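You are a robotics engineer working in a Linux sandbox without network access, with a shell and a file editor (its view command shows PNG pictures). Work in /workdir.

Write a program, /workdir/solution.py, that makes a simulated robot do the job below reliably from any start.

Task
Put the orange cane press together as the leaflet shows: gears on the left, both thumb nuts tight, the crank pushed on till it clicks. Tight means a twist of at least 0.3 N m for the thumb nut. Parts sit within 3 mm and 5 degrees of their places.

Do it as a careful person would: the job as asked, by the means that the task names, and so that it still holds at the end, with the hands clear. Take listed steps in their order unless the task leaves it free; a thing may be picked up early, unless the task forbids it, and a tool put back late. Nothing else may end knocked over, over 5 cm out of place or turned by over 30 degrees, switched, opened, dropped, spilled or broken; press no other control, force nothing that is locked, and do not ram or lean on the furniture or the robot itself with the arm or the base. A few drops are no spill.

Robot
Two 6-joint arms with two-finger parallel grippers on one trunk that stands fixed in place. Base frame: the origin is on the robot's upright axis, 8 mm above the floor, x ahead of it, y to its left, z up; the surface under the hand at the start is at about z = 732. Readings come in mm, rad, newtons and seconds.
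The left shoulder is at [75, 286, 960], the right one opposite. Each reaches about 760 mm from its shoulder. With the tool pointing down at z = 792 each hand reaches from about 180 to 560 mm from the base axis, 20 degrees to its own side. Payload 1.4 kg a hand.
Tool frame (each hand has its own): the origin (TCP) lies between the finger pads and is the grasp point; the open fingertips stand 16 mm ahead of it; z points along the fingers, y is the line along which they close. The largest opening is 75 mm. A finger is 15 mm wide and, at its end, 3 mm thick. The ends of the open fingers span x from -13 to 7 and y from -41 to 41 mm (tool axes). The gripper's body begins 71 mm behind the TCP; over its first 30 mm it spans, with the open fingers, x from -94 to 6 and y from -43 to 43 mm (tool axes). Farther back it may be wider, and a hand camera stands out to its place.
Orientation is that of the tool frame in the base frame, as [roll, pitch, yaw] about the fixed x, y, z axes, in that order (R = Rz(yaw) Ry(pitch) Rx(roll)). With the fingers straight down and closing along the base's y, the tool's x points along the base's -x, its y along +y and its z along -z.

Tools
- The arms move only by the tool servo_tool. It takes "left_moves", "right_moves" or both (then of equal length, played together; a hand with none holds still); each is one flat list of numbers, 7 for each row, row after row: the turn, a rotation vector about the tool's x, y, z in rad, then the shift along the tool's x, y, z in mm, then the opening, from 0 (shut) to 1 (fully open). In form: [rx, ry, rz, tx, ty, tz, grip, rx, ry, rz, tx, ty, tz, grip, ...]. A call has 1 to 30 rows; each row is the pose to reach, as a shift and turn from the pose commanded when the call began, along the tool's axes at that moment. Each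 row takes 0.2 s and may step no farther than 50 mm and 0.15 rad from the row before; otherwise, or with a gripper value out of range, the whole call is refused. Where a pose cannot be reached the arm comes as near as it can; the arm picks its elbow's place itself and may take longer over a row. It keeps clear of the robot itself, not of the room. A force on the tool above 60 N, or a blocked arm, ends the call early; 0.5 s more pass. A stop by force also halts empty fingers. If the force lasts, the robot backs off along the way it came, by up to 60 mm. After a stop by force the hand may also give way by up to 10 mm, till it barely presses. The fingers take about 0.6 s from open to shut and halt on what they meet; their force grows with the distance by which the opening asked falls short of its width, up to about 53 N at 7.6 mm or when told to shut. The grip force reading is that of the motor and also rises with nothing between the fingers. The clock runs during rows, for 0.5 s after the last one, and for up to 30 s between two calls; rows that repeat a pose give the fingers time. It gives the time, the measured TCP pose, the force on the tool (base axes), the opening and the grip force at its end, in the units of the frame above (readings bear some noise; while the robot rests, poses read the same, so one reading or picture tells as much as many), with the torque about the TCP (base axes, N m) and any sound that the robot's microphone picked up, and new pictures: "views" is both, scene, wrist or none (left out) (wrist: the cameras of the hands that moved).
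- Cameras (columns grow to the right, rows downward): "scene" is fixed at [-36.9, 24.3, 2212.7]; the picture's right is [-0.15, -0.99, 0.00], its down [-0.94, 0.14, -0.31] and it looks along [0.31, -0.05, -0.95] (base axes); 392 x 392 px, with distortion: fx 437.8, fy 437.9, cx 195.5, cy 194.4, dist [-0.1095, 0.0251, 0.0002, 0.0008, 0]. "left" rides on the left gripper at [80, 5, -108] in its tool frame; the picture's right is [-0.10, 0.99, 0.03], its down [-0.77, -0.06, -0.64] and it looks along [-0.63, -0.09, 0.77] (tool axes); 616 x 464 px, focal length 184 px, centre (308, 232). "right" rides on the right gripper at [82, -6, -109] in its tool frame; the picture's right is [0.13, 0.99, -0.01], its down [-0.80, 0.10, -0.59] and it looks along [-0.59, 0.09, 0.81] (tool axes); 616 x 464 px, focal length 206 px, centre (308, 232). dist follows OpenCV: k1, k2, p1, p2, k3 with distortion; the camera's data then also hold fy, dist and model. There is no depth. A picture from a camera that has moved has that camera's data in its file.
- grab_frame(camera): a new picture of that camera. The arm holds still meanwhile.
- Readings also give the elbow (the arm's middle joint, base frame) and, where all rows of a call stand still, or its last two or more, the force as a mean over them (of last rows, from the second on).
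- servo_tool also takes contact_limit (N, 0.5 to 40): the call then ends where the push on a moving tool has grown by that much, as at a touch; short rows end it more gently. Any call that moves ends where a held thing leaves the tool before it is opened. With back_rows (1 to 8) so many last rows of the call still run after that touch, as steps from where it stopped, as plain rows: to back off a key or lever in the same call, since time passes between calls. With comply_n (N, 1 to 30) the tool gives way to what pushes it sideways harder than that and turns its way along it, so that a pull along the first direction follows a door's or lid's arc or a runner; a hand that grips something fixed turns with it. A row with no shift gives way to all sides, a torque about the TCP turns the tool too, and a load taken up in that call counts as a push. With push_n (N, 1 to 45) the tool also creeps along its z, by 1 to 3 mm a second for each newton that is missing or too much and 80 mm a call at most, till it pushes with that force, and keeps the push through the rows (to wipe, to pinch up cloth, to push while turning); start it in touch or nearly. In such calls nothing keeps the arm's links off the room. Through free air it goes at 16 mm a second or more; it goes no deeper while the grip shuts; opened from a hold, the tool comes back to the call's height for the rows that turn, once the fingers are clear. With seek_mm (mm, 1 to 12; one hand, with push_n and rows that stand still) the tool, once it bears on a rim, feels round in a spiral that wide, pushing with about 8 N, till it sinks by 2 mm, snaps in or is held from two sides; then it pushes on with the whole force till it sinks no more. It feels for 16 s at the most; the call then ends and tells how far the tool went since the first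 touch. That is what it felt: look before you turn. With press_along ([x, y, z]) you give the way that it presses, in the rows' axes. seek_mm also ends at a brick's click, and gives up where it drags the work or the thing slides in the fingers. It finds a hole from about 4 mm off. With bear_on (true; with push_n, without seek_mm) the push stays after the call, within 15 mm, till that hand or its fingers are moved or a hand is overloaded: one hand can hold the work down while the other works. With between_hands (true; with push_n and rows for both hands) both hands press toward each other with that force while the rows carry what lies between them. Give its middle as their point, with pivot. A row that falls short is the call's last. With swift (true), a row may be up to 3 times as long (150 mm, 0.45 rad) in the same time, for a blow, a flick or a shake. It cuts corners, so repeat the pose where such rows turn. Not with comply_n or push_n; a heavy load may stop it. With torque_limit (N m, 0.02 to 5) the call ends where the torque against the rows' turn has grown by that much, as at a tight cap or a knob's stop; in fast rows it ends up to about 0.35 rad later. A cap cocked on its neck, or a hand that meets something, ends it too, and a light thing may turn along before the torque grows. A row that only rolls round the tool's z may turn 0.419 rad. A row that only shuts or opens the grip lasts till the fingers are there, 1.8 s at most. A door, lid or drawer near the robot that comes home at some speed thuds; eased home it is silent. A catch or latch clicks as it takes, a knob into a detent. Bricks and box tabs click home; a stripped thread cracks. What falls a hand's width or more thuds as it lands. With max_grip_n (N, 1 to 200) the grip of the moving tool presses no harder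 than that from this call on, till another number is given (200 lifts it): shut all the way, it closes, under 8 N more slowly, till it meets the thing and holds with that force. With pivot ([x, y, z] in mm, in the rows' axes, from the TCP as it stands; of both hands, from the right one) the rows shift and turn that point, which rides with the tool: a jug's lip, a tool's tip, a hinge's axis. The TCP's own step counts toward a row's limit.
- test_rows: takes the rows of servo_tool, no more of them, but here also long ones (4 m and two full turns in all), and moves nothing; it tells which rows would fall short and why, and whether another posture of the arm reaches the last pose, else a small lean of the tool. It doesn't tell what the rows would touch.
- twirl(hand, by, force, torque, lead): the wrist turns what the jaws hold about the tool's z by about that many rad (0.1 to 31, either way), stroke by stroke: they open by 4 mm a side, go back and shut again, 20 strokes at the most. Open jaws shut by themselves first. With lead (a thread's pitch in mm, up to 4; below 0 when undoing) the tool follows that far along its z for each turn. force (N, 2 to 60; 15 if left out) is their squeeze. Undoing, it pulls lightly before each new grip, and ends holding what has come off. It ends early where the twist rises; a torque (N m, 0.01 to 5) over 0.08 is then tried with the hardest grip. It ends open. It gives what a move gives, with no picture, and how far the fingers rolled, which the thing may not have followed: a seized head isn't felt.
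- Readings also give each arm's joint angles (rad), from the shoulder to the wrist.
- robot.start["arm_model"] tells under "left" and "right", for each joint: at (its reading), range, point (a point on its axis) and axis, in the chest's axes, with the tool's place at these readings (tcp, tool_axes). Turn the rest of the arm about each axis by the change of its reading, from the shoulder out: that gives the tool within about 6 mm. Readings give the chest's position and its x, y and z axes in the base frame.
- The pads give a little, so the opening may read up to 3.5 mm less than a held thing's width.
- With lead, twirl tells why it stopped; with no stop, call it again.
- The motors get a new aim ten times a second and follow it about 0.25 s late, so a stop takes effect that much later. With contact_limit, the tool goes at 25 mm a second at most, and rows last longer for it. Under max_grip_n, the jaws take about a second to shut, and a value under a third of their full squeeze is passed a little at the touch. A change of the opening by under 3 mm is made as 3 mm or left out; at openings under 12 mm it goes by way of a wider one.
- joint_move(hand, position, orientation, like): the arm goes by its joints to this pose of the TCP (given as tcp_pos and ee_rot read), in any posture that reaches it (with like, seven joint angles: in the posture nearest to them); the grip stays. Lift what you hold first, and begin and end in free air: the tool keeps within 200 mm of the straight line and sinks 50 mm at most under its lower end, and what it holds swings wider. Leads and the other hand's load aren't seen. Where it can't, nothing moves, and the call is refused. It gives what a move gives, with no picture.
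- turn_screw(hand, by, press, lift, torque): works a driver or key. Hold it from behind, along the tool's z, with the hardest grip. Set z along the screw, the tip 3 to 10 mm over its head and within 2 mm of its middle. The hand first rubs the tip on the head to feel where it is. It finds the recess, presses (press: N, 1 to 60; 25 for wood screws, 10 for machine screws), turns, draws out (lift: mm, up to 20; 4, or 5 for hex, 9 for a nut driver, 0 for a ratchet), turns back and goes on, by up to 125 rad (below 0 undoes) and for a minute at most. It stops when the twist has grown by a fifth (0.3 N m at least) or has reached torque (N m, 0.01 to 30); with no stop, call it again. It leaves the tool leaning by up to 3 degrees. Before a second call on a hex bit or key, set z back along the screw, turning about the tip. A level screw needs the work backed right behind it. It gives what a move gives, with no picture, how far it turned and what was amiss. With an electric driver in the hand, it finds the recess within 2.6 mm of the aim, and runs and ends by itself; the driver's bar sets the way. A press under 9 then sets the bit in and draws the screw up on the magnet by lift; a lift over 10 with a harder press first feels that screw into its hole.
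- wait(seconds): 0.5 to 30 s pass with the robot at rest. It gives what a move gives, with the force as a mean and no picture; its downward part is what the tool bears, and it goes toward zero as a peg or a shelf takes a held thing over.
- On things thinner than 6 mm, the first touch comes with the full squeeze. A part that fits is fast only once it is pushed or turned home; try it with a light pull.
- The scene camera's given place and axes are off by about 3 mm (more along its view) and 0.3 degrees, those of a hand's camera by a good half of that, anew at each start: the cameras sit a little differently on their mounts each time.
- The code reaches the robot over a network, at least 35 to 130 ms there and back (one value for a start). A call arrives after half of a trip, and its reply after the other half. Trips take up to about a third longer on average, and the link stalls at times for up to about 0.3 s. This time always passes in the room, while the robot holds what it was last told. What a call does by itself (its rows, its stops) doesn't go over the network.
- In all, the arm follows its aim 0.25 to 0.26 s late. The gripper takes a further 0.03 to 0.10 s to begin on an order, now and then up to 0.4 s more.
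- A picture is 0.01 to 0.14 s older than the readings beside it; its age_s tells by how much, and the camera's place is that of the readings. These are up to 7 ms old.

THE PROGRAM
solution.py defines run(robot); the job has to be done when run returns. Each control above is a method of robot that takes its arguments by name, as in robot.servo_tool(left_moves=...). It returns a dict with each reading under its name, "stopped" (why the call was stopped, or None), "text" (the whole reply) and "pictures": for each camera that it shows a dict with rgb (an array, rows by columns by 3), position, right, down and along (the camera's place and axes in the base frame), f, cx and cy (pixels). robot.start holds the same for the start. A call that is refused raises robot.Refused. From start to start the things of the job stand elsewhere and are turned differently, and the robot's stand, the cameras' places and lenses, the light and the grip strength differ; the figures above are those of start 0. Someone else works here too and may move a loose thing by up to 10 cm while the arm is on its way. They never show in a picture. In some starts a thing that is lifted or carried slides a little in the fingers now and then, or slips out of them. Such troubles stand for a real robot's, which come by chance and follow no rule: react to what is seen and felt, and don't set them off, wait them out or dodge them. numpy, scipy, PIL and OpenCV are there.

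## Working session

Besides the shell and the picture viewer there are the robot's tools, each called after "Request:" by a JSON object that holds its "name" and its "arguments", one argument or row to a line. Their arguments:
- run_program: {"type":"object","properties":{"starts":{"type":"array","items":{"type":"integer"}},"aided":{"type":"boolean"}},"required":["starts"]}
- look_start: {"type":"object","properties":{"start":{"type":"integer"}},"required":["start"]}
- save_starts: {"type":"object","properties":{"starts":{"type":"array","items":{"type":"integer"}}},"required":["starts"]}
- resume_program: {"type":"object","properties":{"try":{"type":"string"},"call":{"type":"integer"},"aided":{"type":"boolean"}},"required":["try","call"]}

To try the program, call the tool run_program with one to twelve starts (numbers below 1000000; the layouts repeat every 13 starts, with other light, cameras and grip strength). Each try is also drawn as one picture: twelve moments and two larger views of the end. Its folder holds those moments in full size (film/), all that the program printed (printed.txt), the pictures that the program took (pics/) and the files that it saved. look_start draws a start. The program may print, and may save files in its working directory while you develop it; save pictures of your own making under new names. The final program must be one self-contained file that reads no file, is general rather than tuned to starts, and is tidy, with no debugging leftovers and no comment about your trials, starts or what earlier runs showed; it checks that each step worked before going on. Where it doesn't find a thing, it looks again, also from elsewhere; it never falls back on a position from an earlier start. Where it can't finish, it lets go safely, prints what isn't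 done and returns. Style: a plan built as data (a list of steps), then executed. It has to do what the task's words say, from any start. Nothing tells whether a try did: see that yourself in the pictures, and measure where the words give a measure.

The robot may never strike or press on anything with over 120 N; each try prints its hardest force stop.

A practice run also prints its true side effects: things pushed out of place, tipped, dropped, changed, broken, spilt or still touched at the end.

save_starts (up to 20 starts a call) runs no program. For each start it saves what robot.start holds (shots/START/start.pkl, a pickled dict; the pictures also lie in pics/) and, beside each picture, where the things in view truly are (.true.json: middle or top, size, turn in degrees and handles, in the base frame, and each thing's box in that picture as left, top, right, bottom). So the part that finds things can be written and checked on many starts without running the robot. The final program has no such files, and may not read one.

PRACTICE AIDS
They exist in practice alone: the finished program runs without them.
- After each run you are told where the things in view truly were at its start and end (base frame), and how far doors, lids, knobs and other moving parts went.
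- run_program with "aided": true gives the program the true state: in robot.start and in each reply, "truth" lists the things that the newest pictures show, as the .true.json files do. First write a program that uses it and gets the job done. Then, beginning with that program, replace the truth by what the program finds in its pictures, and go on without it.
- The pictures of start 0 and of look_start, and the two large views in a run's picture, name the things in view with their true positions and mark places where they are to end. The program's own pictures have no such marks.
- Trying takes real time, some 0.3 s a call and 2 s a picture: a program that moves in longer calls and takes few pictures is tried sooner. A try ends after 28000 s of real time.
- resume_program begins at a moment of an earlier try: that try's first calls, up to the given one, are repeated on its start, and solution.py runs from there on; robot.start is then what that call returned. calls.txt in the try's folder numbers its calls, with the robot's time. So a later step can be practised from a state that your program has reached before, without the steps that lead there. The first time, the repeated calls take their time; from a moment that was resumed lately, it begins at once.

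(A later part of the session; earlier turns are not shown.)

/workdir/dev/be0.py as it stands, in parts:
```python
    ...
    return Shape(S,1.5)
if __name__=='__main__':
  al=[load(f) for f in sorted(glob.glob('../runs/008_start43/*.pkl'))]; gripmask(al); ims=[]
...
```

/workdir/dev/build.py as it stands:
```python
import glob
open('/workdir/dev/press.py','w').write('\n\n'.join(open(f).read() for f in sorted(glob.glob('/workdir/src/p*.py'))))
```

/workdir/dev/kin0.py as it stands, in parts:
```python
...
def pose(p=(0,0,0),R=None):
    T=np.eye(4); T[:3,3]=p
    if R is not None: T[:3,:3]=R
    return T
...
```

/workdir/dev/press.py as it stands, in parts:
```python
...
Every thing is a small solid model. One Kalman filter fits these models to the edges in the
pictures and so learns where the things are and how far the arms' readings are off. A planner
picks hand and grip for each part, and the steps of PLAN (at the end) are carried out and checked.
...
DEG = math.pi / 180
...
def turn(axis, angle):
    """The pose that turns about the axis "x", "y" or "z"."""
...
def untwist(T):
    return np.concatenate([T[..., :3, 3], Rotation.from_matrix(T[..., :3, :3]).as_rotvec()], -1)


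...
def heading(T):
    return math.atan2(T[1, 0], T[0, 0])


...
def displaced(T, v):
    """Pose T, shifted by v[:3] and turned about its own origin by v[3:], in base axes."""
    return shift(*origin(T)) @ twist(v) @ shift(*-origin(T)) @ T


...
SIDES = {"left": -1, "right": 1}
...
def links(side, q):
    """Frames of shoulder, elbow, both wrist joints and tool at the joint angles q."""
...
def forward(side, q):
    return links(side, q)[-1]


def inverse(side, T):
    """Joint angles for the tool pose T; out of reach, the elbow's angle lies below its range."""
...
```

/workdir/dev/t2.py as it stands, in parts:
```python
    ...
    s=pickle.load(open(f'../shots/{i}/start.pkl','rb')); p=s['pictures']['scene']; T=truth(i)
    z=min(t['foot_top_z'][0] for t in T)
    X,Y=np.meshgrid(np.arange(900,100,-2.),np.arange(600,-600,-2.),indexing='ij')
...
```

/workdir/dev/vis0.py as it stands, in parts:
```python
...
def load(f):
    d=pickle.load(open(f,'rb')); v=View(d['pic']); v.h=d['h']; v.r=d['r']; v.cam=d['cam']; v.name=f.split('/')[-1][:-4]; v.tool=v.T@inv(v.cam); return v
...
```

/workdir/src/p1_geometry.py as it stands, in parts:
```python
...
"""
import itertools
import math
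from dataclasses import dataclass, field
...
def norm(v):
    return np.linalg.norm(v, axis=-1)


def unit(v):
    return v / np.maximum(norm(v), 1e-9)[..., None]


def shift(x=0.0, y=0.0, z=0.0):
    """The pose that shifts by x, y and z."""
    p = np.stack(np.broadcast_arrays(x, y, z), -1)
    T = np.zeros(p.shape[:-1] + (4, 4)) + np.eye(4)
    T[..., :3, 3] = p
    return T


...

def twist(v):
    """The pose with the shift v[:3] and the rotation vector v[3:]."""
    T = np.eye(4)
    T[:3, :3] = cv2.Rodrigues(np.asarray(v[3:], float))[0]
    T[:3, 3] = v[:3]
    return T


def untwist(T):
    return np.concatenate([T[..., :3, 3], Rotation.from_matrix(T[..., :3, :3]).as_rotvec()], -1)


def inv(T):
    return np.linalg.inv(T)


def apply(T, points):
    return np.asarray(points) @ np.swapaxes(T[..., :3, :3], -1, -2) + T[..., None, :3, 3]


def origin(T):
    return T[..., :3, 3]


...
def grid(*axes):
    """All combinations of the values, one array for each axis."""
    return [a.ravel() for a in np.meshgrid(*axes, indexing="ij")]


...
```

View /workdir/pics/m.png

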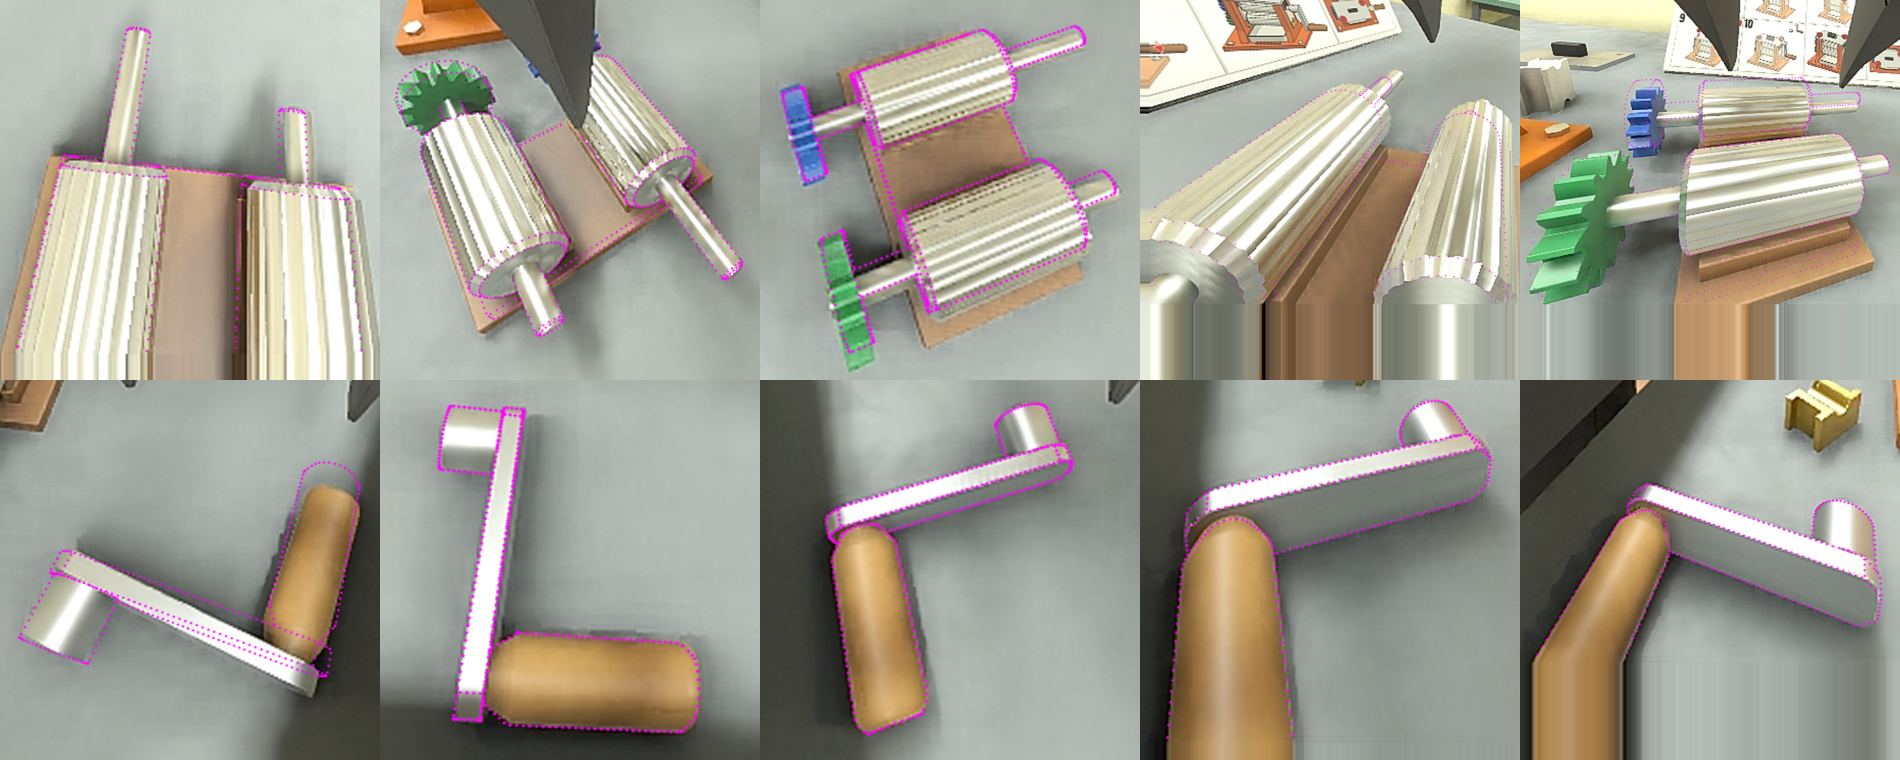

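```bash
cd /workdir/src; python3 - <<'EOF'
s=open('p1_geometry.py').read()
old=s[s.index('def twist(v):'):s.index('def untwist')]
new='''def twist(v):
    """The pose with the shift v[:3] and the rotation vector v[3:]."""
    v = np.asarray(v, float)
    T = shift(v[..., 0], v[..., 1], v[..., 2])
    T[..., :3, :3] = Rotation.from_rotvec(v[..., 3:]).as_matrix()
    return T


def scaling(s):
    return np.diag([s, s, s, 1.0])


'''
s=s.replace(old,new).replace("import itertools\n","import functools\nimport itertools\n")
open('p1_geometry.py','w').write(s)
EOF
cat > p2_shapes.py <<'EOF'
# --------------------------------------------------------------------------------- solid models

def box(x, y, z):
    """Corners of a box; a single number stands for the range from minus to plus that much."""
    return np.stack(grid(*[(-r, r) if np.isscalar(r) else r for r in (x, y, z)]), -1).astype(float)


def prism(outline, axis, span):
    return np.array([np.insert(np.array(p, float), "xyz".index(axis), s) for s in span for p in outline])


def lathe(profile, axis, centre=(0, 0), sides=24):
    """Corners of a turned solid; the profile lists (place along the axis, radius)."""
    angles = (np.arange(sides) + 0.5) * 2 * math.pi / sides
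    circle = np.c_[np.cos(angles), np.sin(angles)]
    return np.vstack([prism(circle * r + centre, axis, [s]) for s, r in profile])


class Shape:
    """A union of convex solids, each given as (colour, corners), with samples of its edges and faces."""

    def __init__(self, solids, step=2.5, holes=()):
        self.colours = [colour for colour, _ in solids]
        self.hulls = [ConvexHull(corners) for _, corners in solids]
        self.step, self.holes = step, holes
        planes = [h.equations[np.unique(h.equations.round(4), axis=0, return_index=True)[1]] for h in self.hulls]
        self.planes = np.vstack(planes).astype(np.float32)
        self.first_plane = np.cumsum([0] + [len(p) for p in planes[:-1]])
        self.corners = np.vstack([h.points for h in self.hulls])
        self.low, self.high = self.corners.min(0), self.corners.max(0)
        self.centre = (self.low + self.high) / 2
        self.radius = norm(self.corners - self.centre).max()

    def distance(self, points):
        """A lower bound of each point's distance from the shape; below zero inside."""
        heights = self.planes[:, :3] @ points.astype(np.float32).T + self.planes[:, 3:]
        return np.min([part.max(0) for part in np.split(heights, self.first_plane[1:])], 0)

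    def hides(self, eye, points, grown=-0.1):
        """Which points lie behind the shape, or in it, as seen from the eye."""
        height = (self.planes[:, :3] @ eye + self.planes[:, 3] - grown).astype(np.float32)
        climb = (points - eye).astype(np.float32) @ self.planes[:, :3].T
        climb[np.abs(climb) < 1e-6] = 1e-6
        crossing = -height / climb
        enters = np.maximum.reduceat(np.where(climb < 0, crossing, 0), self.first_plane, axis=1)
        leaves = np.minimum.reduceat(np.where(climb > 0, crossing, 1), self.first_plane, axis=1)
        return (enters < leaves).any(1)

    @functools.cached_property
    def edges(self):
        """Pieces of the union's edges: middle, extent, both faces' normals, and (sharp, slack, 0)."""
        rows = []
        for colour, hull in zip(self.colours, self.hulls):
            normals = hull.equations[:, :3]
            for (i, k), j in np.ndenumerate(hull.neighbors):
                if j > i and normals[i] @ normals[j] < 0.9999:
                    a, b = hull.points[np.delete(hull.simplices[i], k)]
                    n = max(1, round(norm(b - a) / self.step))
                    marks = (normals[i] @ normals[j] < 0.8, EDGE_SLACK.get(colour, 0.0), 0)
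                    rows += [(a + (b - a) * (t + 0.5) / n, (b - a) / n, normals[i], normals[j], marks) for t in range(n)]
        rows = np.array(rows)
        p, n1, n2 = rows[:, 0], rows[:, 2], rows[:, 3]
        cos = (n1 * n2).sum(1, keepdims=True)
        along1, along2 = unit(n1 * cos - n2), unit(n2 * cos - n1)
        covered1, covered2, goes_on1, goes_on2, buried = (self.distance(p + probe) < 0 for probe in (
            0.15 * n1 + 0.3 * along1, 0.15 * n2 + 0.3 * along2,
            -0.02 * n1 - 0.3 * along1, -0.02 * n2 - 0.3 * along2, 0.2 * unit(n1 + n2)))
        rows = rows[np.where(covered1 ^ covered2, buried | ~np.where(covered1, goes_on2, goes_on1),
                             ~(covered1 | buried | goes_on1 | goes_on2))]
        for centre, radius, facing in self.holes:
            rim = lathe([(centre[2], radius)], "z", centre[:2], 16)
            extent = (np.roll(rim, -1, 0) - np.roll(rim, 1, 0)) / 2
            rows = np.vstack([rows, np.stack(np.broadcast_arrays(rim, extent, facing * Z, facing * Z, X), 1)])
        return rows

    @functools.cached_property
    def faces(self):
        """Points spread evenly over the surface, their normals and their colours."""
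        triangles = np.vstack([h.points[h.simplices] for h in self.hulls])
        normals = np.vstack([h.equations[:, :3] for h in self.hulls])
        colours = np.repeat(self.colours, [len(h.simplices) for h in self.hulls])
        area = np.cumsum(norm(np.cross(triangles[:, 1] - triangles[:, 0], triangles[:, 2] - triangles[:, 0])))
        which = np.searchsorted(area, np.linspace(0, area[-1], 500, endpoint=False))
        points = np.einsum("nk,nkc->nc", np.random.default_rng(0).dirichlet([1, 1, 1], 500), triangles[which])
        outside = self.distance(points + 0.2 * normals[which]) > 0
        return points[outside], normals[which[outside]], colours[which[outside]]

    @functools.cached_property
    def skin(self):
        """Points that stand for the shape in tests of clearance."""
        points = np.vstack([self.corners, self.edges[:, 0], self.faces[0]])
        return points[np.unique(np.round(points / max(4, self.step)), axis=0, return_index=True)[1]]

    def edges_seen(self, eye, most):
        rows = self.edges
        front1, front2 = (((eye - rows[:, 0]) * rows[:, k]).sum(1) > 0 for k in (2, 3))
        rows = rows[(front1 ^ front2) | (front1 & (rows[:, 4, 0] > 0))]
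        stride = len(rows) // most + 1
        rows = rows[::stride] * np.array([1, stride, 1, 1, 1])[:, None]
        return rows[~self.hides(eye, rows[:, 0])]

    def faces_seen(self, eye, most):
        """Points on the faces in sight, how squarely they are seen and their colours."""
        points, normals, colours = self.faces
        squarely = (unit(eye - points) * normals).sum(1)
        i = np.flatnonzero((squarely > 0.15) & ~np.isin(colours, PLAIN))
        i = i[::len(i) // most + 1]
        i = i[~self.hides(eye, points[i])]
        return points[i], squarely[i], colours[i]


# Sizes of the press at scale 1. Its x points away from the robot and its y to the gears' side.
PLAIN = ("steel", "fluted")
EDGE_SLACK = {"green": 1.2, "blue": 1.2, "fluted": 0.4}
BASE_TOP, SLOT_FOOT, POST_TOP, STUD_TOP = 10, 44.5, 148, 173.3
CHEEK_Y, STUD_X = 58, 29
BRASS_HEIGHT, WHITE_HEIGHT, BLACK_HEIGHT = 22, 46.2, 33.8
GREEN_AXIS = SLOT_FOOT + BRASS_HEIGHT
BLUE_AXIS = GREEN_AXIS + WHITE_HEIGHT
GREEN_END, BLUE_END = 72, 99
PLATE_THICKNESS, NUT_HEIGHT, HUB_LENGTH = 8, 17, 20
REST_AXIS, REST_SPACING = 33, 38


def frame_shape():
    solids = [("warm", box(72, 100, (0, BASE_TOP)))]
    for side in (-1, 1):
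        cheek = (side * (CHEEK_Y - 7.5), side * (CHEEK_Y + 7.5))
        foot = [(-55, BASE_TOP), (55, BASE_TOP), (41.7, SLOT_FOOT), (-41.7, SLOT_FOOT)]
        post = np.array([(14.7, SLOT_FOOT), (41.7, SLOT_FOOT), (41.7, POST_TOP), (16.3, POST_TOP), (14.7, POST_TOP - 3)])
        solids += [("warm", prism(outline, "y", cheek)) for outline in (foot, post, post * (-1, 1))]
        solids += [("steel", lathe([(POST_TOP, 4), (STUD_TOP, 4)], "z", (-side * STUD_X, side * CHEEK_Y), 12)),
                   ("warm", box((side * 58.4, side * 62), 29, (BASE_TOP, 15)))]
    return Shape(solids, 3)


def bearing_shape(colour, height, cradle_up, cradle_down):
    solids = []
    cradle = [(0, 6.5), (3.4, 5.4), (5.9, 3.0), (8.4, 0), (14, 0)]
    for side in (-1, 1):
        solids += [box((side * 14, side * 20), (y * 8.6, y * 12.5), (0, height)) for y in (-1, 1)]
        for piece in zip(cradle, cradle[1:]):
            outline = [(side * x, z) for x, depth in piece for z in (cradle_down * depth, height - cradle_up * depth)]
            solids.append(prism(outline, "y", (-12.5, 12.5)))
    return Shape([(colour, solid) for solid in solids], 1.5)


def roller_solids(colour, end, at=(0, 0)):
    return [("fluted", lathe([(-44, 19), (-41, 22), (41, 22), (44, 19)], "y", at, 20)),
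            ("steel", lathe([(-end, 5), (1 - end, 6), (75, 6)], "y", at, 16)),
            (colour, lathe([(74.5, 23.5), (86.5, 23.5)], "y", at, 20))]


def rest_solids():
    rails = [box((x + side * 13, x + side * 18), 30, (8, 18)) for x in (-REST_SPACING, REST_SPACING) for side in (-1, 1)]
    return [("warm", solid) for solid in [box(72, 46, (0, 8))] + rails]


def pan_shape():
    def rim(inset):
        arc = (48, 40) + (7 - inset) * np.array([(1, 0), (0.71, 0.71), (0, 1)])
        return np.vstack([arc, arc[::-1] * (-1, 1), -arc, arc[::-1] * (1, -1)])

    outer, inner = rim(0), rim(2)
    walls = [prism([outer[k - 1], outer[k], inner[k], inner[k - 1]], "z", (0, 24)) for k in range(12)]
    return Shape([("steel", solid) for solid in walls + [prism(inner, "z", (0, 2))]], 3)


def plate_shape():
    holes = [((side * STUD_X, -side * CHEEK_Y, PLATE_THICKNESS), 5.5, 1) for side in (-1, 1)]
    return Shape([("steel", box(43, 75, (0, PLATE_THICKNESS))), ("dark", box(7, 21.5, (PLATE_THICKNESS, 30)))], 3, holes)


def nut_shape():
    holes = [((0, 0, NUT_HEIGHT), 4.3, 1), ((0, 0, 0), 4.3, -1)]
    return Shape([("red", lathe([(0, 15), (NUT_HEIGHT, 15)], "z"))], 2, holes)


def crank_shape():
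    """The origin is the mouth of the hub; the arm hangs down."""
    arm = [(side * x, z) for side in (-1, 1) for x, z in ((7, 12), (12, 7), (12, -83), (7, -88))]
    return Shape([("steel", lathe([(0, 12), (-HUB_LENGTH, 12)], "y")),
                  ("steel", prism(arm, "y", (-HUB_LENGTH, -28))),
                  ("yellow", lathe([(-28, 7), (-36, 12), (-88, 12), (-92, 9)], "y", (0, -76), 16))], 2)


@functools.lru_cache(maxsize=None)
def gripper_shape(opening):
    """Fingers and gripper body in the tool frame, at an opening in whole mm."""
    solids = [box((-84, -4), 43, (-84, -71)), box((-94, -70), 16, (-104, -71)),
              lathe([(-84, 29), (-190, 29)], "z", (-44, 0), 12)]
    tip, neck, root = [(-3, 2, 16), (4, 2, 16)], [(6, 8, -12), (-26, 8, -12)], [(-50, 17, -36), (-50, 24, -58)]
    for side in (-1, 1):
        for piece in (tip + neck, neck + root + [(6, 24, -58)], root + [(-92, 24, -55), (-92, 24, -58)],
                      [(x, 24, z) for x in (-92, -4) for z in (-58, -71)]):
            solids.append(np.array([(x, side * (opening / 2 + y), z) for x, thick, z in piece for y in (0, thick)]))
    return Shape([("dark", solid) for solid in solids], 7)


def dark_shape(step, *solids):
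    return Shape([("dark", solid) for solid in solids], step)


LINK_SHAPES = (dark_shape(30, box(38, 42, (-35, 300))),
               dark_shape(25, box((-35, 60), 45, (-35, 90)), box((0, 275), 32, (28, 92))),
               dark_shape(15, box((-30, 105), 36, (-32, 40)), box((40, 108), 32, (40, 100))))
SHELF = dark_shape(50, box((-150, 152), 432, (845, 896)), lathe([(896, 45), (2000, 45)], "z", (-60, 0), 8))
EOF
cat > p3_vision.py <<'EOF'
# --------------------------------------------------------------------------------------- vision

def ramp(values, no, yes):
    """-1 at `no` and before it, +1 at `yes` and beyond it."""
    return np.clip((values - no) / (yes - no), 0, 1) * 2 - 1


def sample(image, uv):
    """The image's values at the places uv (rows of pixel pairs); zero outside of it."""
    return cv2.remap(image, np.clip(uv, -9, 9999).astype(np.float32), None, cv2.INTER_LINEAR)


class View:
    """One picture with its lens. `pose` is a function, as the camera's place is learnt over time."""

    def __init__(self, picture, pose, unknowns, blockers):
        self.rgb, self.pose, self.unknowns, self.blockers = picture["rgb"], pose, unknowns, blockers
        self.focal = np.array([picture["f"], picture.get("fy", picture["f"])])
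        self.centre = np.array([picture["cx"], picture["cy"]]) - 0.5
        self.distortion = picture.get("dist")
        self.size = self.rgb.shape[:2]
        fine = cv2.resize(np.sqrt(self.rgb.astype(np.float32) + 8) * 16, None, fx=2, fy=2, interpolation=cv2.INTER_CUBIC)
        fine = cv2.GaussianBlur(fine, (0, 0), 1.0)
        gx, gy = cv2.Sobel(fine, -1, 1, 0, scale=0.25), cv2.Sobel(fine, -1, 0, 1, scale=0.25)
        self.tensor = np.dstack([(gx * gx - gy * gy).mean(2), 2 * (gx * gy).mean(2)])
        self.faint = 2.0 + 2.5 * math.sqrt(np.median(norm(self.tensor[::7, ::7])))
        self.edge_maps, self.colour_maps = {}, {}

    def project(self, points):
        p = points[..., :2] / np.maximum(points[..., 2:], 1)
        if self.distortion is not None:
            k1, k2, p1, p2, k3 = self.distortion
            x, y = p[..., 0], p[..., 1]
            r = np.minimum(x * x + y * y, 1.5)
            gain = 1 + r * (k1 + r * (k2 + r * k3))
            p = np.stack([x * gain + 2 * p1 * x * y + p2 * (r + 2 * x * x),
                          y * gain + 2 * p2 * x * y + p1 * (r + 2 * y * y)], -1)
        return p * self.focal + self.centre

    def contains(self, uv):
        return ((uv > 2) & (uv < np.array(self.size[::-1]) - 3)).all(-1)

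    def cover(self, bodies):
        """The pixels that these (shape, pose) pairs fill."""
        mask = np.zeros(self.size, np.uint8)
        to_camera = inv(self.pose())
        for shape, T in bodies:
            for hull in shape.hulls:
                points = apply(to_camera @ T, hull.points)
                ahead, behind = points[points[:, 2] >= 5], points[points[:, 2] < 5, None]
                cuts = ahead + (behind - ahead) * (5 - ahead[:, 2:]) / (behind - ahead)[..., 2:]
                if len(ahead):
                    uv = self.project(np.vstack([ahead, cuts.reshape(-1, 3)]))
                    cv2.fillConvexPoly(mask, cv2.convexHull(np.clip(uv, -2e4, 2e4).round().astype(np.int32)), 1)
        return mask

    def learn_colours(self, table):
        """Rates each pixel for each colour, against the grey of the pixels that should be table."""
        level = np.log(cv2.GaussianBlur(self.rgb.astype(np.float32), (0, 0), 0.6) + 10)
        small, table = level[2::4, 2::4], table[2::4, 2::4] > 0
        if table.sum() < 50:
            table = small.mean(2) > np.median(small)
        warmth = small[..., 0] - small[..., 2]
        table &= np.abs(warmth - np.percentile(warmth[table], 30, method="nearest")) < 0.12
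        grey = np.median(small[table], 0)
        light, local = (small - grey).mean(2), 0.0
        for limit, reach in ((0.5, 14), (0.2, 7)):
            weight = (table & (np.abs(light - local) < limit)).astype(np.float32)
            total, share = (cv2.GaussianBlur(a, (0, 0), reach) for a in (weight * light, weight))
            local = (total + 0.01 * local) / (share + 0.01)
        r, g, b = np.moveaxis(level - grey, 2, 0)
        light = (r + g + b) / 3 - cv2.resize(local, self.size[::-1])
        warm, red = ramp(r - b, 0.25, 0.6), ramp((r - g) / np.maximum(r - b, 0.1), 0.5, 0.7)
        tint = np.maximum(np.abs(r - b), np.abs(r - g))
        maps = {"warm": warm, "red": np.minimum(warm, red), "yellow": np.minimum(warm, -red),
                "green": ramp(g - np.maximum(r, b), 0.05, 0.25), "blue": ramp(b - np.maximum(r, g), 0.1, 0.35),
                "dark": np.minimum(ramp(light, -0.25, -0.6), ramp(tint, 0.9, 0.5)),
                "white": np.minimum(ramp(light, -0.8, -0.3) + ramp(light, 0.03, 0.25), 2 * ramp(tint, 0.7, 0.35)) / 2,
                "table": np.minimum(ramp(np.abs(light), 0.3, 0.08), ramp(tint, 0.25, 0.08))}
        self.colour_maps = {name: np.round(127 * (rating + 1)).astype(np.uint8) for name, rating in maps.items()}

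    def colour(self, name, uv):
        return sample(self.colour_maps[name], uv) / 127 - 1

    def edge_map(self, blur):
        """Thinned edges as vectors of twice their normal's angle, spread over `blur` pixels."""
        if blur not in self.edge_maps:
            tensor = cv2.resize(self.tensor, self.size[::-1], interpolation=cv2.INTER_AREA)
            power = norm(tensor) + 1e-6
            thinned = tensor * ((power / cv2.dilate(power, np.ones((3, 3))))**2 / (power + self.faint**2))[..., None]
            self.edge_maps[blur] = cv2.GaussianBlur(thinned, (0, 0), blur) * math.hypot(1.1, 1.5 * blur)
        return self.edge_maps[blur]

    def edge_pixels(self, C, edges):
        """Places, unit normals and lengths in the picture of edge pieces with the pose C in the camera."""
        uv = self.project(apply(C, edges[:, 0]))
        along = self.project(apply(C, edges[:, 0] + 0.1 * edges[:, 1])) - uv
        return uv, unit(along[:, ::-1] * (-1, 1)), 10 * norm(along)

    def nearest_edges(self, uv, normals, reach):
        """Distance to the likeliest edge along each normal, and how clear that edge is (0 to 1)."""
        steps = np.arange(-reach - 0.5, reach + 0.51, 0.5)
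        tensor = sample(self.tensor, (uv[:, None] + steps[:, None] * normals[:, None]) * 2 + 0.5)
        strength = np.sqrt(np.maximum((tensor * doubled(normals)[:, None]).sum(2), 0))
        before, at, after = strength[:, :-2], strength[:, 1:-1], strength[:, 2:]
        merit = ((at >= before) & (at > after)) * np.sqrt(at) * np.exp(-(steps[1:-1] / reach)**2)
        best = np.arange(len(uv)), merit.argmax(1)
        before, at, after, found = before[best], at[best], after[best], merit[best] > 0
        offset = steps[1:-1][best[1]] + 0.25 * found * (before - after) / np.minimum(before - 2 * at + after, -1e-6)
        return offset, found * at**2 / (at**2 + self.faint**2)


def doubled(normals):
    return np.stack([normals[..., 0]**2 - normals[..., 1]**2, 2 * normals[..., 0] * normals[..., 1]], -1)


def in_sight(eye, points, bodies):
    """Which points no body hides from the eye. Bodies are (shape, pose, margin)."""
    free = np.ones(len(points), bool)
    rays, lengths = unit(points - eye), norm(points - eye)
    for shape, T, margin in bodies:
        middle = apply(T, [shape.centre])[0] - eye
        passing = norm(middle - np.clip(rays @ middle, 0, lengths)[:, None] * rays)
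        i = np.flatnonzero(free & (passing < 1.1 * shape.radius + 2 * margin))
        if len(i):
            local = apply(inv(T), np.vstack([eye, points[i]]))
            free[i] = ~shape.hides(local[0], local[1:], margin)
    return free


class Outline:
    """What a view should show of a shape near one pose. It rates poses near that one."""

    def __init__(self, view, shape, C, bodies=(), most=150, open_pixels=None):
        self.view, self.open_pixels = view, open_pixels
        eye = origin(inv(C))
        edges, (points, squarely, colours) = shape.edges_seen(eye, most), shape.faces_seen(eye, 80)
        _, normals, lengths = view.edge_pixels(C, edges)
        shown, tinted = (in_sight(np.zeros(3), apply(C, p), bodies) & (apply(C, p)[:, 2] > 20) for p in (edges[:, 0], points))
        lengths = np.minimum(lengths, 3 * np.median(lengths)) if len(edges) else lengths
        self.edges, self.normals = edges[shown], doubled(normals[shown])
        self.edge_weights = lengths[shown] / (lengths.sum() + 1e-9)
        self.points, self.colours = points[tinted], colours[tinted]
        self.point_weights = squarely[tinted] / (squarely.sum() + 1e-9)
        self.pixels_per_mm = view.focal[0] / max(30, apply(C, [shape.centre])[0, 2])

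    def usable(self, uv):
        return self.view.contains(uv) * (1 if self.open_pixels is None else sample(self.open_pixels, uv))

    def share(self, C):
        """The part of the outline that is in sight."""
        if len(self.edges) < 8:
            return 0.0
        return float(self.usable(self.view.project(apply(C[None], self.edges[:, 0])))[0] @ self.edge_weights)

    def rate(self, poses, blur):
        """Evidence for each pose in the camera: about 1 if all fits, below 0 if little does."""
        if len(self.edges) < 8:
            return np.zeros(len(poses))
        uv = self.view.project(apply(poses, self.edges[:, 0]))
        match = np.clip((sample(self.view.edge_map(blur), uv) * self.normals).sum(2), 0, 1)
        rating = ((2 * match - 0.6) * self.usable(uv)) @ self.edge_weights
        for name in np.unique(self.colours):
            uv = self.view.project(apply(poses, self.points[self.colours == name]))
            rating += 0.5 * ((self.view.colour(name, uv) - 0.3) * self.usable(uv)) @ self.point_weights[self.colours == name]
        return rating


def blur_for(pixels):
    return 4 if pixels > 9 else 2 if pixels > 3 else 1


def search(rate, covariance, reach, count=300):
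    """The twist with the best rating, found by drawing from a Gaussian that narrows round the best.

    `rate` takes twists and their scatter in mm; `reach` turns rad into mm.
    """
    random = np.random.default_rng(0)
    root = np.linalg.cholesky(covariance + 1e-12 * np.eye(6))
    scatter = norm(norm(root) * np.repeat([1, reach / 2], 3))
    draws = np.vstack([np.zeros(6), 1.3 * random.normal(size=(2 * count, 6))])
    for width in (0.5, 0.3, 0.17, 0.1, 0.05):
        merit = rate(draws @ root.T, 2 * width * scatter) - 0.004 * norm(draws)**2
        best = draws[np.argsort(-merit)[:max(2, int(count * width / 8))]]
        draws = np.vstack([best, best[random.integers(len(best), size=count)] + width * random.normal(size=(count, 6))])
    return root @ best[0]


def fit_edges(view, edges, C, start, prior, reaches=(3, 3, 2, 2, 1.5, 1.5)):
    """Refines a twist and a change of scale on the edges; gives them with their covariance."""
    def posed(v):
        return C @ twist(v[:6]) @ scaling(1 + v[6])

    v, stiffness = start, inv(prior)
    for reach in reaches:
        uv, normals, lengths = view.edge_pixels(posed(v), edges)
        offsets, clear = view.nearest_edges(uv, normals, reach)
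        moved = view.project(apply(np.array([posed(v + 1e-5 * e) for e in np.eye(7)]), edges[:, 0]))
        slope = ((moved - uv) * normals).sum(2) / 1e-5
        slack = edges[:, 4, 1] * view.focal[0] / apply(posed(v), edges[:, 0])[:, 2]
        weights = clear * view.contains(uv) * np.minimum(lengths, 6) / 8 / ((0.15 * reach + 0.2)**2 + slack**2)
        weights /= 1 + offsets**2 / ((0.3 * reach)**2 + slack**2)
        covariance = inv(stiffness + slope * weights @ slope.T)
        v = v + covariance @ (slope @ (weights * offsets) - stiffness @ v)
    return v, covariance
EOF
```

```text
(no output)
```

```bash
cd /workdir/src; cat > p4_things.py <<'EOF'
# ----------------------------------------------------------------------------- kinds of things

@dataclass(eq=False)
class Kind:
    """`mark` is (colour, point, radius) of a patch to spot it by; `rests` are its ways to lie on the table."""
    name: str
    shape: Shape
    mark: tuple
    period: float = math.pi
    rests: tuple = (np.eye(4),)
    bulk: Shape = None

    def __post_init__(self):
        self.bulk = self.bulk or dark_shape(8, box(*zip(self.shape.low, self.shape.high)))


def bearing_kind(name, colour, height, cradle_up, cradle_down):
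    return Kind(name, bearing_shape(colour, height, cradle_up, cradle_down), (colour, (0, 0, 0.6 * height), 14))


def roller_kind(colour, end):
    shape = Shape(roller_solids(colour, end), 3)
    bulk = dark_shape(8, *(lathe([(a, r), (b, r)], "y", sides=8) for a, b, r in ((-44, 44, 23), (-end, 75, 6.5), (74, 87, 27))))
    return Kind(colour + " gear roller", shape, (colour, (0, 80, 5), 12), 2 * math.pi, (shift(z=REST_AXIS),), bulk)


FRAME = Kind("frame", frame_shape(), ("warm", (0, 0, 25), 80), bulk=frame_shape())
LEAFLET_SHAPE = Shape([("white", prism([(-96, 0), (-96, 3), (0, 265), (3, 265), (3, 0)], "y", (-210, 210)))], 8)
LEAFLET = Kind("leaflet", LEAFLET_SHAPE, ("white", (-50, 0, 130), 130), 2 * math.pi, bulk=LEAFLET_SHAPE)
REST = Kind("roller rest", Shape(rest_solids(), 3), ("warm", (0, 0, 8), 45), bulk=Shape(rest_solids()))
GREEN, BLUE = roller_kind("green", GREEN_END), roller_kind("blue", BLUE_END)
PLATE = Kind("top plate", plate_shape(), ("dark", (0, 0, 22), 12), bulk=plate_shape())
PAN = Kind("juice pan", pan_shape(), ("other", (0, 0, 12), 50), bulk=pan_shape())
CRANK = Kind("crank", crank_shape(), ("yellow", (0, -60, -76), 16), 2 * math.pi,
             tuple(shift(z=12) @ turn("y", side * math.pi / 2) for side in (1, -1)), crank_shape())
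NUT = Kind("thumb nut", nut_shape(), ("red", (0, 0, 12), 14), 0.0, bulk=nut_shape())
BRASS = bearing_kind("brass bearing", "yellow", BRASS_HEIGHT, 1, 0)
WHITE = bearing_kind("white bearing", "white", WHITE_HEIGHT, 1, 1)
BLACK = bearing_kind("black bearing", "dark", BLACK_HEIGHT, 0, 1)
ON_THE_TABLE = (LEAFLET, GREEN, BLUE, REST, PLATE, PAN, CRANK, NUT, NUT, BRASS, BRASS, BLACK, BLACK, WHITE, WHITE)
EOF
cat > p5_filter.py <<'EOF'
# ----------------------------------------------------------------------------------- the filter

class Unknown:
    """A vector or a pose that the filter estimates."""

    def __init__(self, value):
        self.value = np.array(value, float)
        self.size = 6 if self.value.ndim == 2 else len(self.value)

    def changed(self, by):
        return self.value @ twist(by) if self.value.ndim == 2 else self.value + by


def spread(*sigmas):
    return np.diag(np.square(np.hstack(sigmas), dtype=float))


def twist_spread(mm, rad, about=np.eye(4)):
    """Covariance of a twist whose standard deviations are given in the frame `about`."""
    R = about[:3, :3]
    carry = np.block([[R, np.cross(origin(about), R.T).T], [np.zeros((3, 3)), R]])
    return carry @ spread(np.ones(3) * mm, np.ones(3) * rad) @ carry.T


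class Filter:
    """A Kalman filter over a changing set of unknowns."""

    def __init__(self):
        self.owners = []
        self.covariance = np.zeros((0, 0))

    def rows(self, unknown):
        return np.array([owner is unknown for owner in self.owners])

    def add(self, value, covariance, like=None, likeness=0.0):
        """A new unknown; with `like`, it is that share of another one plus noise of the covariance."""
        unknown = Unknown(value)
        grow = np.eye(len(self.owners) + unknown.size, len(self.owners))
        if like is not None:
            grow[len(self.owners):, self.rows(like)] = likeness * np.eye(unknown.size)
        self.covariance = grow @ self.covariance @ grow.T
        self.owners += [unknown] * unknown.size
        self.loosen(unknown, covariance)
        return unknown

    def remove(self, unknown):
        kept = ~self.rows(unknown)
        self.covariance = self.covariance[np.ix_(kept, kept)]
        self.owners = [owner for owner in self.owners if owner is not unknown]

    def loosen(self, unknown, covariance):
        rows = self.rows(unknown)
        self.covariance[np.ix_(rows, rows)] += covariance

    def reset(self, unknown, value, covariance):
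        rows = self.rows(unknown)
        unknown.value = value
        self.covariance[rows] = self.covariance[:, rows] = 0
        self.loosen(unknown, covariance)

    def slope(self, measure, unknowns):
        """How a measure changes with all that is estimated, given the unknowns it depends on."""
        level = measure()
        slope = np.zeros((len(level), len(self.owners)))
        for unknown in set(unknowns):
            value = unknown.value
            for column, step in zip(np.flatnonzero(self.rows(unknown)), 1e-5 * np.eye(unknown.size)):
                unknown.value = unknown.changed(step)
                slope[:, column] = (measure() - level) / 1e-5
                unknown.value = value
        return slope

    def learn(self, slope, prior, change, posterior):
        """Takes in that a measure with this prior covariance was found changed, with that posterior."""
        gain = self.covariance @ slope.T @ inv(prior)
        self.covariance -= gain @ (prior - posterior) @ gain.T
        self.covariance = (self.covariance + self.covariance.T) / 2
        for unknown in set(self.owners):
            unknown.value = unknown.changed((gain @ change)[self.rows(unknown)])


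class Thing:
    """A thing on its carrier: the table, the frame or a hand."""

    def __init__(self, kind, carrier, place):
        self.kind, self.carrier, self.place = kind, carrier, place

    def pose(self):
        return self.carrier.pose() @ self.place.value

    def unknowns(self):
        return self.carrier.unknowns() + [self.place]


class Table:
    def __init__(self, belief):
        self.height = belief.add([738.0], spread(10))

    def pose(self):
        return shift(z=self.height.value[0])

    def unknowns(self):
        return [self.height]


def camera_pose(picture):
    T = shift(*picture["position"])
    u, _, vt = np.linalg.svd(np.array([picture["right"], picture["down"], picture["along"]]).T)
    T[:3, :3] = u @ vt
    return T


def gravity_load(q):
    """The joints' loads by the arm's own weight, in proportion."""
    slope = q[..., 1] + q[..., 2] - math.pi / 2
    wrist = 1.25 * np.cos(slope + q[..., 3]) * (0.074 + 0.06 * np.sin(q[..., 4]))
    elbow = wrist + 0.55 * np.cos(slope) + 0.135 * np.sin(slope)
    return np.stack(np.broadcast_arrays(0, elbow + 1.05 * np.sin(q[..., 1]), elbow, wrist, 0, 0), -1)


class Arm:
    """Where an arm truly is, given its readings: the joints are off, sag, and the tool sits askew.

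    What that leaves unexplained is `stray`; it holds near the pose of the last picture and fades with the way.
    """
    STRAY = twist_spread(1.0, 0.3 * DEG)

    def __init__(self, side, belief, reading, picture):
        self.side, self.belief = side, belief
        self.take(reading)
        self.offsets = belief.add(np.zeros(6), spread([0.025] * 6))
        self.sag = belief.add(np.zeros(6), spread(0, 0.015, 0.015, 0.03, 0, 0))
        self.skew = belief.add(np.eye(4), twist_spread(2, 0.035))
        self.bracket = belief.add(inv(forward(side, self.q)) @ camera_pose(picture), twist_spread(1.3, 0.2 * DEG))
        self.stray, self.stray_q = belief.add(np.zeros(6), self.STRAY), self.q
        lens = self.bracket.value
        stalk_end = apply(lens, box(5, 5, (-18, -8)))
        self.camera_shape = dark_shape(8, apply(lens, box(13, 13, (-24, 1))), np.vstack([stalk_end, box((-20, -15), 5, (-123, -112))]))

    def take(self, reading):
        T = shift(*reading[self.side + "_tcp_pos"])
        T[:3, :3] = Rotation.from_euler("xyz", reading[self.side + "_ee_rot"]).as_matrix()
        self.q = inverse(self.side, T)
        self.width = reading[self.side + "_gripper_width"]
        self.force = np.array(reading[self.side + "_wrist_force"])
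        self.moment = np.array(reading[self.side + "_moment"])

    def likeness(self, q):
        return np.exp(-norm((q - self.stray_q) * (1, 1, 1, 0.5, 0.5, 0.3)) / 0.5)

    def true_joints(self, q):
        return q + self.offsets.value + self.sag.value * gravity_load(q)

    def tool_error(self, q):
        return self.skew.value @ twist(self.likeness(q)[..., None] * self.stray.value)

    def pose(self, q=None):
        q = self.q if q is None else q
        return forward(self.side, self.true_joints(q)) @ self.tool_error(q)

    def joints(self, T):
        """The readings at which the tool truly has the pose T."""
        q = inverse(self.side, T)
        for _ in range(3):
            q = inverse(self.side, T @ inv(self.tool_error(q))) + q - self.true_joints(q)
        return q

    def unknowns(self):
        return [self.offsets, self.sag, self.skew, self.stray]

    def bodies(self, q, width):
        tool = self.pose(q)
        return [(gripper_shape(round(width)), tool), (self.camera_shape, tool),
                *zip(LINK_SHAPES, links(self.side, self.true_joints(q)))]

    def view(self, picture, other):
        """The view of this hand's camera; the hand stands as it did for the picture."""
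        q, width, q_other, width_other = self.q, self.width, other.q, other.width
        likeness = min(self.likeness(q), 0.97)
        stray = self.belief.add(likeness * self.stray.value, (1 - likeness**2) * self.STRAY, self.stray, likeness)
        self.stray, self.stray_q = stray, q

        def tool():
            return forward(self.side, self.true_joints(q)) @ self.skew.value @ twist(stray.value)

        def blockers():
            others = [(shape, T, 8) for shape, T in other.bodies(q_other, width_other)]
            return [(gripper_shape(round(width)), tool(), 1.5), (SHELF, np.eye(4), 5)] + others

        return View(picture, lambda: tool() @ self.bracket.value, self.unknowns() + [self.bracket], blockers)
EOF
cat > p6_world.py <<'EOF'
# ------------------------------------------------------------------------------------ the world

CELL = 4
AREA_X, AREA_Y = np.meshgrid(np.arange(160, 960, CELL), np.arange(-640, 640, CELL), indexing="ij")
TABLE_MIDDLE = dark_shape(50, box((260, 760), 480, (-1, 0)))
LYING = twist_spread((5, 5, 0.2), (0.003, 0.003, 0.12))


class World:
    """All that is known of the table, the things on it and the arms."""

    def __init__(self, belief, arms, scene_picture):
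        self.belief, self.arms = belief, arms
        self.table = Table(belief)
        self.size = belief.add([1.0], spread(0.04))
        self.scene_camera = belief.add(camera_pose(scene_picture), twist_spread((2.5, 2.5, 5), 0.3 * DEG))
        self.things = []

    @property
    def scale(self):
        return self.size.value[0]

    def sized(self, T):
        """A pose of the design at the size of this press."""
        return scaling(self.scale) @ T @ scaling(1 / self.scale)

    def body(self, thing):
        return thing.pose() @ scaling(self.scale)

    def scene_view(self, picture):
        stances = [(arm, arm.q, arm.width) for arm in self.arms]

        def blockers():
            return [(SHELF, np.eye(4), 5)] + [(shape, T, 10) for arm, q, width in stances for shape, T in arm.bodies(q, width)]

        return self.coloured(View(picture, lambda: self.scene_camera.value, [self.scene_camera], blockers))

    def hand_view(self, arm, picture):
        return self.coloured(arm.view(picture, next(other for other in self.arms if other is not arm)))

    def coloured(self, view):
        view.learn_colours(view.cover([(TABLE_MIDDLE, self.table.pose())]) & self.open_pixels(view))
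        return view

    def open_pixels(self, view):
        """The pixels that neither the robot nor a known thing fills."""
        bodies = [body[:2] for body in view.blockers()] + [(thing.kind.bulk, self.body(thing)) for thing in self.things]
        return 1 - cv2.dilate(view.cover(bodies), np.ones((3, 3)))

    def blockers(self, view, subject):
        return view.blockers() + [(thing.kind.shape, self.body(thing), 0.3) for thing in self.things if thing is not subject]

    def observe(self, view, thing, least=0.3):
        """Fits a thing to a view and learns from it. Gives the fit's rating, or None if it is out of sight."""
        def in_camera():
            return inv(view.pose()) @ thing.pose()

        shape, C, resize = thing.kind.shape, in_camera(), scaling(self.scale)
        bodies = [(blocker, inv(view.pose()) @ T, margin) for blocker, T, margin in self.blockers(view, thing)]
        outline = Outline(view, shape, C @ resize, bodies, 250)
        if outline.share(C @ resize) < 0.12:
            return None
        slope = self.belief.slope(lambda: np.r_[untwist(inv(C) @ in_camera()), math.log(self.scale)],
                                  view.unknowns + thing.unknowns() + [self.size])
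        prior = slope @ self.belief.covariance @ slope.T + spread([0.1 + 0.15 / outline.pixels_per_mm] * 3,
                                                                  [0.15 / shape.radius] * 3, 0.3 / shape.radius / outline.pixels_per_mm)
        rough = search(lambda v, mm: outline.rate(C @ twist(v) @ resize, blur_for(mm * outline.pixels_per_mm)),
                       prior[:6, :6], shape.radius)
        edges = Outline(view, shape, C @ twist(rough) @ resize, bodies, 900).edges * np.array([self.scale] * 2 + [1] * 3)[:, None]
        if len(edges) < 12:
            return None
        change, posterior = fit_edges(view, edges, C, np.r_[rough, 0], prior)
        fitted = C @ twist(change[:6]) @ scaling(self.scale * (1 + change[6]))
        outline = Outline(view, shape, fitted, bodies, 400)
        rating = outline.rate(fitted[None], 1)[0] / (outline.share(fitted) + 0.03)
        if change @ inv(prior) @ change > 60:
            return 0.0
        if rating >= least:
            self.belief.learn(slope, prior, change, posterior)
        return rating

    def top_view(self, views, masks, colour, height):
        """How much the views agree that the colour is there, for each cell at a height over the table."""
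        cells = np.dstack([AREA_X, AREA_Y, np.full(AREA_X.shape, height)])
        total, count = 0.0, 0.3
        for view, mask in zip(views, masks):
            points = apply(inv(view.pose()) @ self.table.pose(), cells)
            uv = view.project(points)
            seen = sample(mask, uv) * (points[..., 2] > 50)
            total += seen * (1 - view.colour("table", uv) if colour == "other" else 1 + view.colour(colour, uv)) / 2
            count += seen
        return total / count

    def spots(self, views, masks, colour, height, radius, count=5):
        """The likeliest places of a patch of that colour and size."""
        there = self.top_view(views, masks, colour, height)
        merit = cv2.GaussianBlur(there, (0, 0), 0.5 * radius / CELL) - 0.8 * cv2.GaussianBlur(there, (0, 0), 1.5 * radius / CELL)
        for _ in range(count):
            i = np.unravel_index(merit.argmax(), merit.shape)
            if merit[i] > 0.03:
                yield AREA_X[i], AREA_Y[i]
            merit[np.hypot(AREA_X - AREA_X[i], AREA_Y - AREA_Y[i]) < 12 + 0.7 * radius] = 0

    def rater(self, views, masks, shape, T):
        """A function that rates twists of the pose T, about the table's axes, in all views."""
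        resize, seen = scaling(self.scale), []
        for view, mask in zip(views, masks):
            to_camera = inv(view.pose()) @ self.table.pose()
            middle = apply(to_camera @ T, [shape.centre])
            if middle[0, 2] > 50 and (shape.radius > 150 or view.contains(view.project(middle))[0]):
                outline = Outline(view, shape, to_camera @ T @ resize, (), 100, mask)
                seen.append((outline, to_camera @ shift(*origin(T)), min(1, 2 * outline.pixels_per_mm)))
        rest = shift(*-origin(T)) @ T @ resize
        whole = 0.3 + sum(weight * (0.25 + 0.75 * outline.share(C @ rest)) for outline, C, weight in seen)

        def rate(twists, mm):
            return sum((weight * outline.rate(C @ twist(twists) @ rest, blur_for(mm * outline.pixels_per_mm))
                        for outline, C, weight in seen), np.zeros(len(twists))) / whole

        return rate

    def discover(self, views, kind, least=0.2):
        """Looks all over the table for a thing of this kind that isn't known yet."""
        masks = [self.open_pixels(view) for view in views]
        colour, mark, radius = kind.mark
        slack = 2 + 0.2 * radius
        nudges = np.stack(grid(*[np.linspace(-1.5, 1.5, 7) * slack] * 2, 0, 0, 0, (-5 * DEG, 0, 5 * DEG)), -1)
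        guesses = []
        for rest in map(self.sized, kind.rests):
            x, y, z = apply(rest, [np.multiply(mark, self.scale)])[0]
            for spot in self.spots(views, masks, colour, z, radius):
                for yaw in np.arange(0, max(kind.period, 0.1), 15 * DEG) - kind.period / 2:
                    T = shift(*spot) @ turn("z", yaw) @ shift(-x, -y) @ rest
                    ratings = self.rater(views, masks, kind.shape, T)(nudges, 2 * slack)
                    guesses.append((ratings.max(), displaced(T, nudges[ratings.argmax()])))
        best, place = least, None
        for _, T in sorted(guesses, key=lambda guess: -guess[0])[:6]:
            T = displaced(T, search(self.rater(views, masks, kind.shape, T), spread(slack / 2, slack / 2, 0, 0, 0, 0.08), kind.shape.radius, 80))
            rating = self.rater(views, masks, kind.shape, T)(np.zeros((1, 6)), 0)[0]
            if rating > best:
                best, place = rating, T
        if place is None:
            return None
        thing = Thing(kind, self.table, self.belief.add(place, self.lying(place)))
        thing.rating = best
        self.things.append(thing)
        return thing

    @staticmethod
    def lying(T, mm=5.0, rad=0.12):
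        """Covariance of a thing that lies on the table at about the pose T."""
        return twist_spread((mm, mm, 0.2), (0.003, 0.003, rad), inv(T) @ shift(*origin(T)))
EOF
cd ../dev; cat > dv.py <<'EOF'
import pickle,glob,time,sys,os
os.environ['OPENBLAS_NUM_THREADS']='1'
from press import *
np.set_printoptions(precision=2,suppress=True,linewidth=200)
def draw(view,items,sc=2,crop=None,size=None,up=True):
    im=cv2.resize((255*(view.rgb[...,::-1]/255.)**0.8).astype(np.uint8),None,fx=sc,fy=sc,interpolation=cv2.INTER_CUBIC); first=None
    for k,it in enumerate(items):
        sh,T=it[:2]; C=inv(view.pose())@T; e=sh.edges_seen(origin(inv(C)),2000); P=apply(C,e[:,0])
        if len(it)>2 and isinstance(it[2],list): P=P[in_sight(np.zeros(3),P,[(b,inv(view.pose())@Tb,m) for b,Tb,m in it[2]])]
        uv=view.project(P); uv=uv[(P[:,2]>10)&view.contains(uv)]
        if first is None: first=uv
        for p in uv: cv2.circle(im,tuple(np.round(((p+.5)*sc-.5)*16).astype(int)),12,(255,0,255) if k==0 else (255,255,0),-1,cv2.LINE_AA,4)
    if crop and len(first):
        c=(first.min(0)+first.max(0))/2; r=max((first.max(0)-first.min(0)).max()/2+crop,25)
        im=cv2.warpAffine(im,np.array([[1,0,(r-c[0])*sc],[0,1,(r-c[1])*sc]]),(int(2*r*sc),)*2)
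    if size: im=cv2.resize(im,size,interpolation=cv2.INTER_AREA)
    return np.ascontiguousarray(im[::-1,::-1]) if view.distortion is None and up else im
def mont(ims,cols,f='/workdir/pics/m.png'):
    ims=list(ims)
    while len(ims)%cols: ims.append(ims[0]*0)
    cv2.imwrite(f,np.vstack([np.hstack(ims[i:i+cols]) for i in range(0,len(ims),cols)]))
def label(im,t): cv2.putText(im,t,(3,14),0,.5,(0,0,0),3); cv2.putText(im,t,(3,14),0,.5,(0,255,255),1); return im
def centre(w,t): return apply(w.body(t),[t.kind.shape.centre])[0]
def terr(w,t,truth):
    c=centre(w,t); m=[x for x in truth if t.kind.name in x['name']]
    if not m: return None,None
    x=min(m,key=lambda x:norm(c-x['centre'])); return c-x['centre'],(heading(t.pose())/DEG-x['yaw']+45)%90-45
EOF
cat > sv.py <<'EOF'
from dv import *
def survey(f,verbose=True):
    D=pickle.load(open(f,'rb')); st=D['start']; B=Filter(); t0=time.time()
    arms=[Arm(s,B,st,st['pictures'][s]) for s in SIDES]; w=World(B,arms,st['pictures']['scene']); views=[]; truth=list(st['truth'])
    for l in D['L'][:9]:
        for a in arms: a.take(l['r'])
        views.append(w.scene_view(l['pic']) if l['camera']=='scene' else w.hand_view(arms[l['camera']=='right'],l['pic'])); truth+=l['truth'] or []
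    fr=w.discover(views[:1],FRAME); R=lambda r:None if r is None else round(float(r),2)
    print(f[-14:-6],'frame',R(fr.rating),[R(w.observe(views[k],fr)) for k in (0,4,3,2,1,8,7,6,5)],origin(fr.pose()),R(heading(fr.pose())/DEG),round(w.scale,3),R(time.time()-t0))
    o=[]
    for k in ON_THE_TABLE:
        t=w.discover(views,k,-1)
        if t is None: o.append(k.name+' MISSING'); continue
        rs=[w.observe(v,t) for v in views] if k is not LEAFLET else [0]; e,y=terr(w,t,truth)
        o.append(f"{k.name[:5]} {t.rating:.2f}/{np.median([r for r in rs if r is not None] or [0]):.2f} "+('' if e is None else f"{norm(e[:2]):.0f}mm {y:.0f}d"))
    print(' | '.join(o)); print('   table',R(w.table.height.value[0]-min(t['foot_top_z'][0] for t in truth)),'scale',round(w.scale-max(max(t['size']) for t in truth if 'blue' in t['name'])/186,3),R(time.time()-t0))
    if verbose:
        for a in arms: print('  ',a.offsets.value/DEG,a.sag.value[1:4]/DEG,untwist(a.skew.value)*np.repeat([1,1/DEG],3))
    return w,views
if __name__=='__main__':
    for n in sys.argv[1:]: w,views=survey(glob.glob(f'../runs/014_start{n}/S.pkl')[0],len(sys.argv)<5)
    mont([draw(v,[(t.kind.shape,w.body(t),w.blockers(v,t)) for t in w.things]+v.blockers(),3 if v.distortion is not None else 2,size=(980,740)) for v in [views[k] for k in (0,4,5,8)]],2)
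EOF
python3 build.py; python3 sv.py 142
```

```text
start142 frame 0.27 [0.52, 0.52, 0.56, 0.86, 0.87, 0.67, 0.72, 0.76, 0.82] [ 431.18 -105.66  730.67] -3.86 1.022 1.35
leafl 0.18/0.00 34mm -1d | green 0.27/0.22 12mm -1d | blue  0.17/0.10 23mm -6d | rolle -0.09/-0.05 420mm -1d | top p 0.46/0.56 10mm -0d | juice 0.02/-0.06 299mm 7d | crank 0.42/0.40 5mm -3d | thumb 0.63/0.77 6mm 34d | thumb 0.34/0.45 6mm -42d | brass 0.23/0.32 6mm 0d | brass 0.20/0.22 8mm -2d | black 0.41/0.43 5mm -1d | black 0.32/0.39 5mm -1d | white 0.01/-0.01 8mm -1d | white -0.03/-0.17 630mm -34d
   table 0.89 scale -0.005 22.3
   [-0.21 -0.41 -0.14  1.51 -1.73 -0.37] [0.2  0.13 1.06] [ 0.32 -1.3  -1.13  0.12 -1.67 -0.42]
   [-0.49 -0.21  0.22  1.85  0.73 -0.7 ] [0.06 0.17 1.09] [ 0.25  0.18 -1.76  0.28  0.54  0.67]
```

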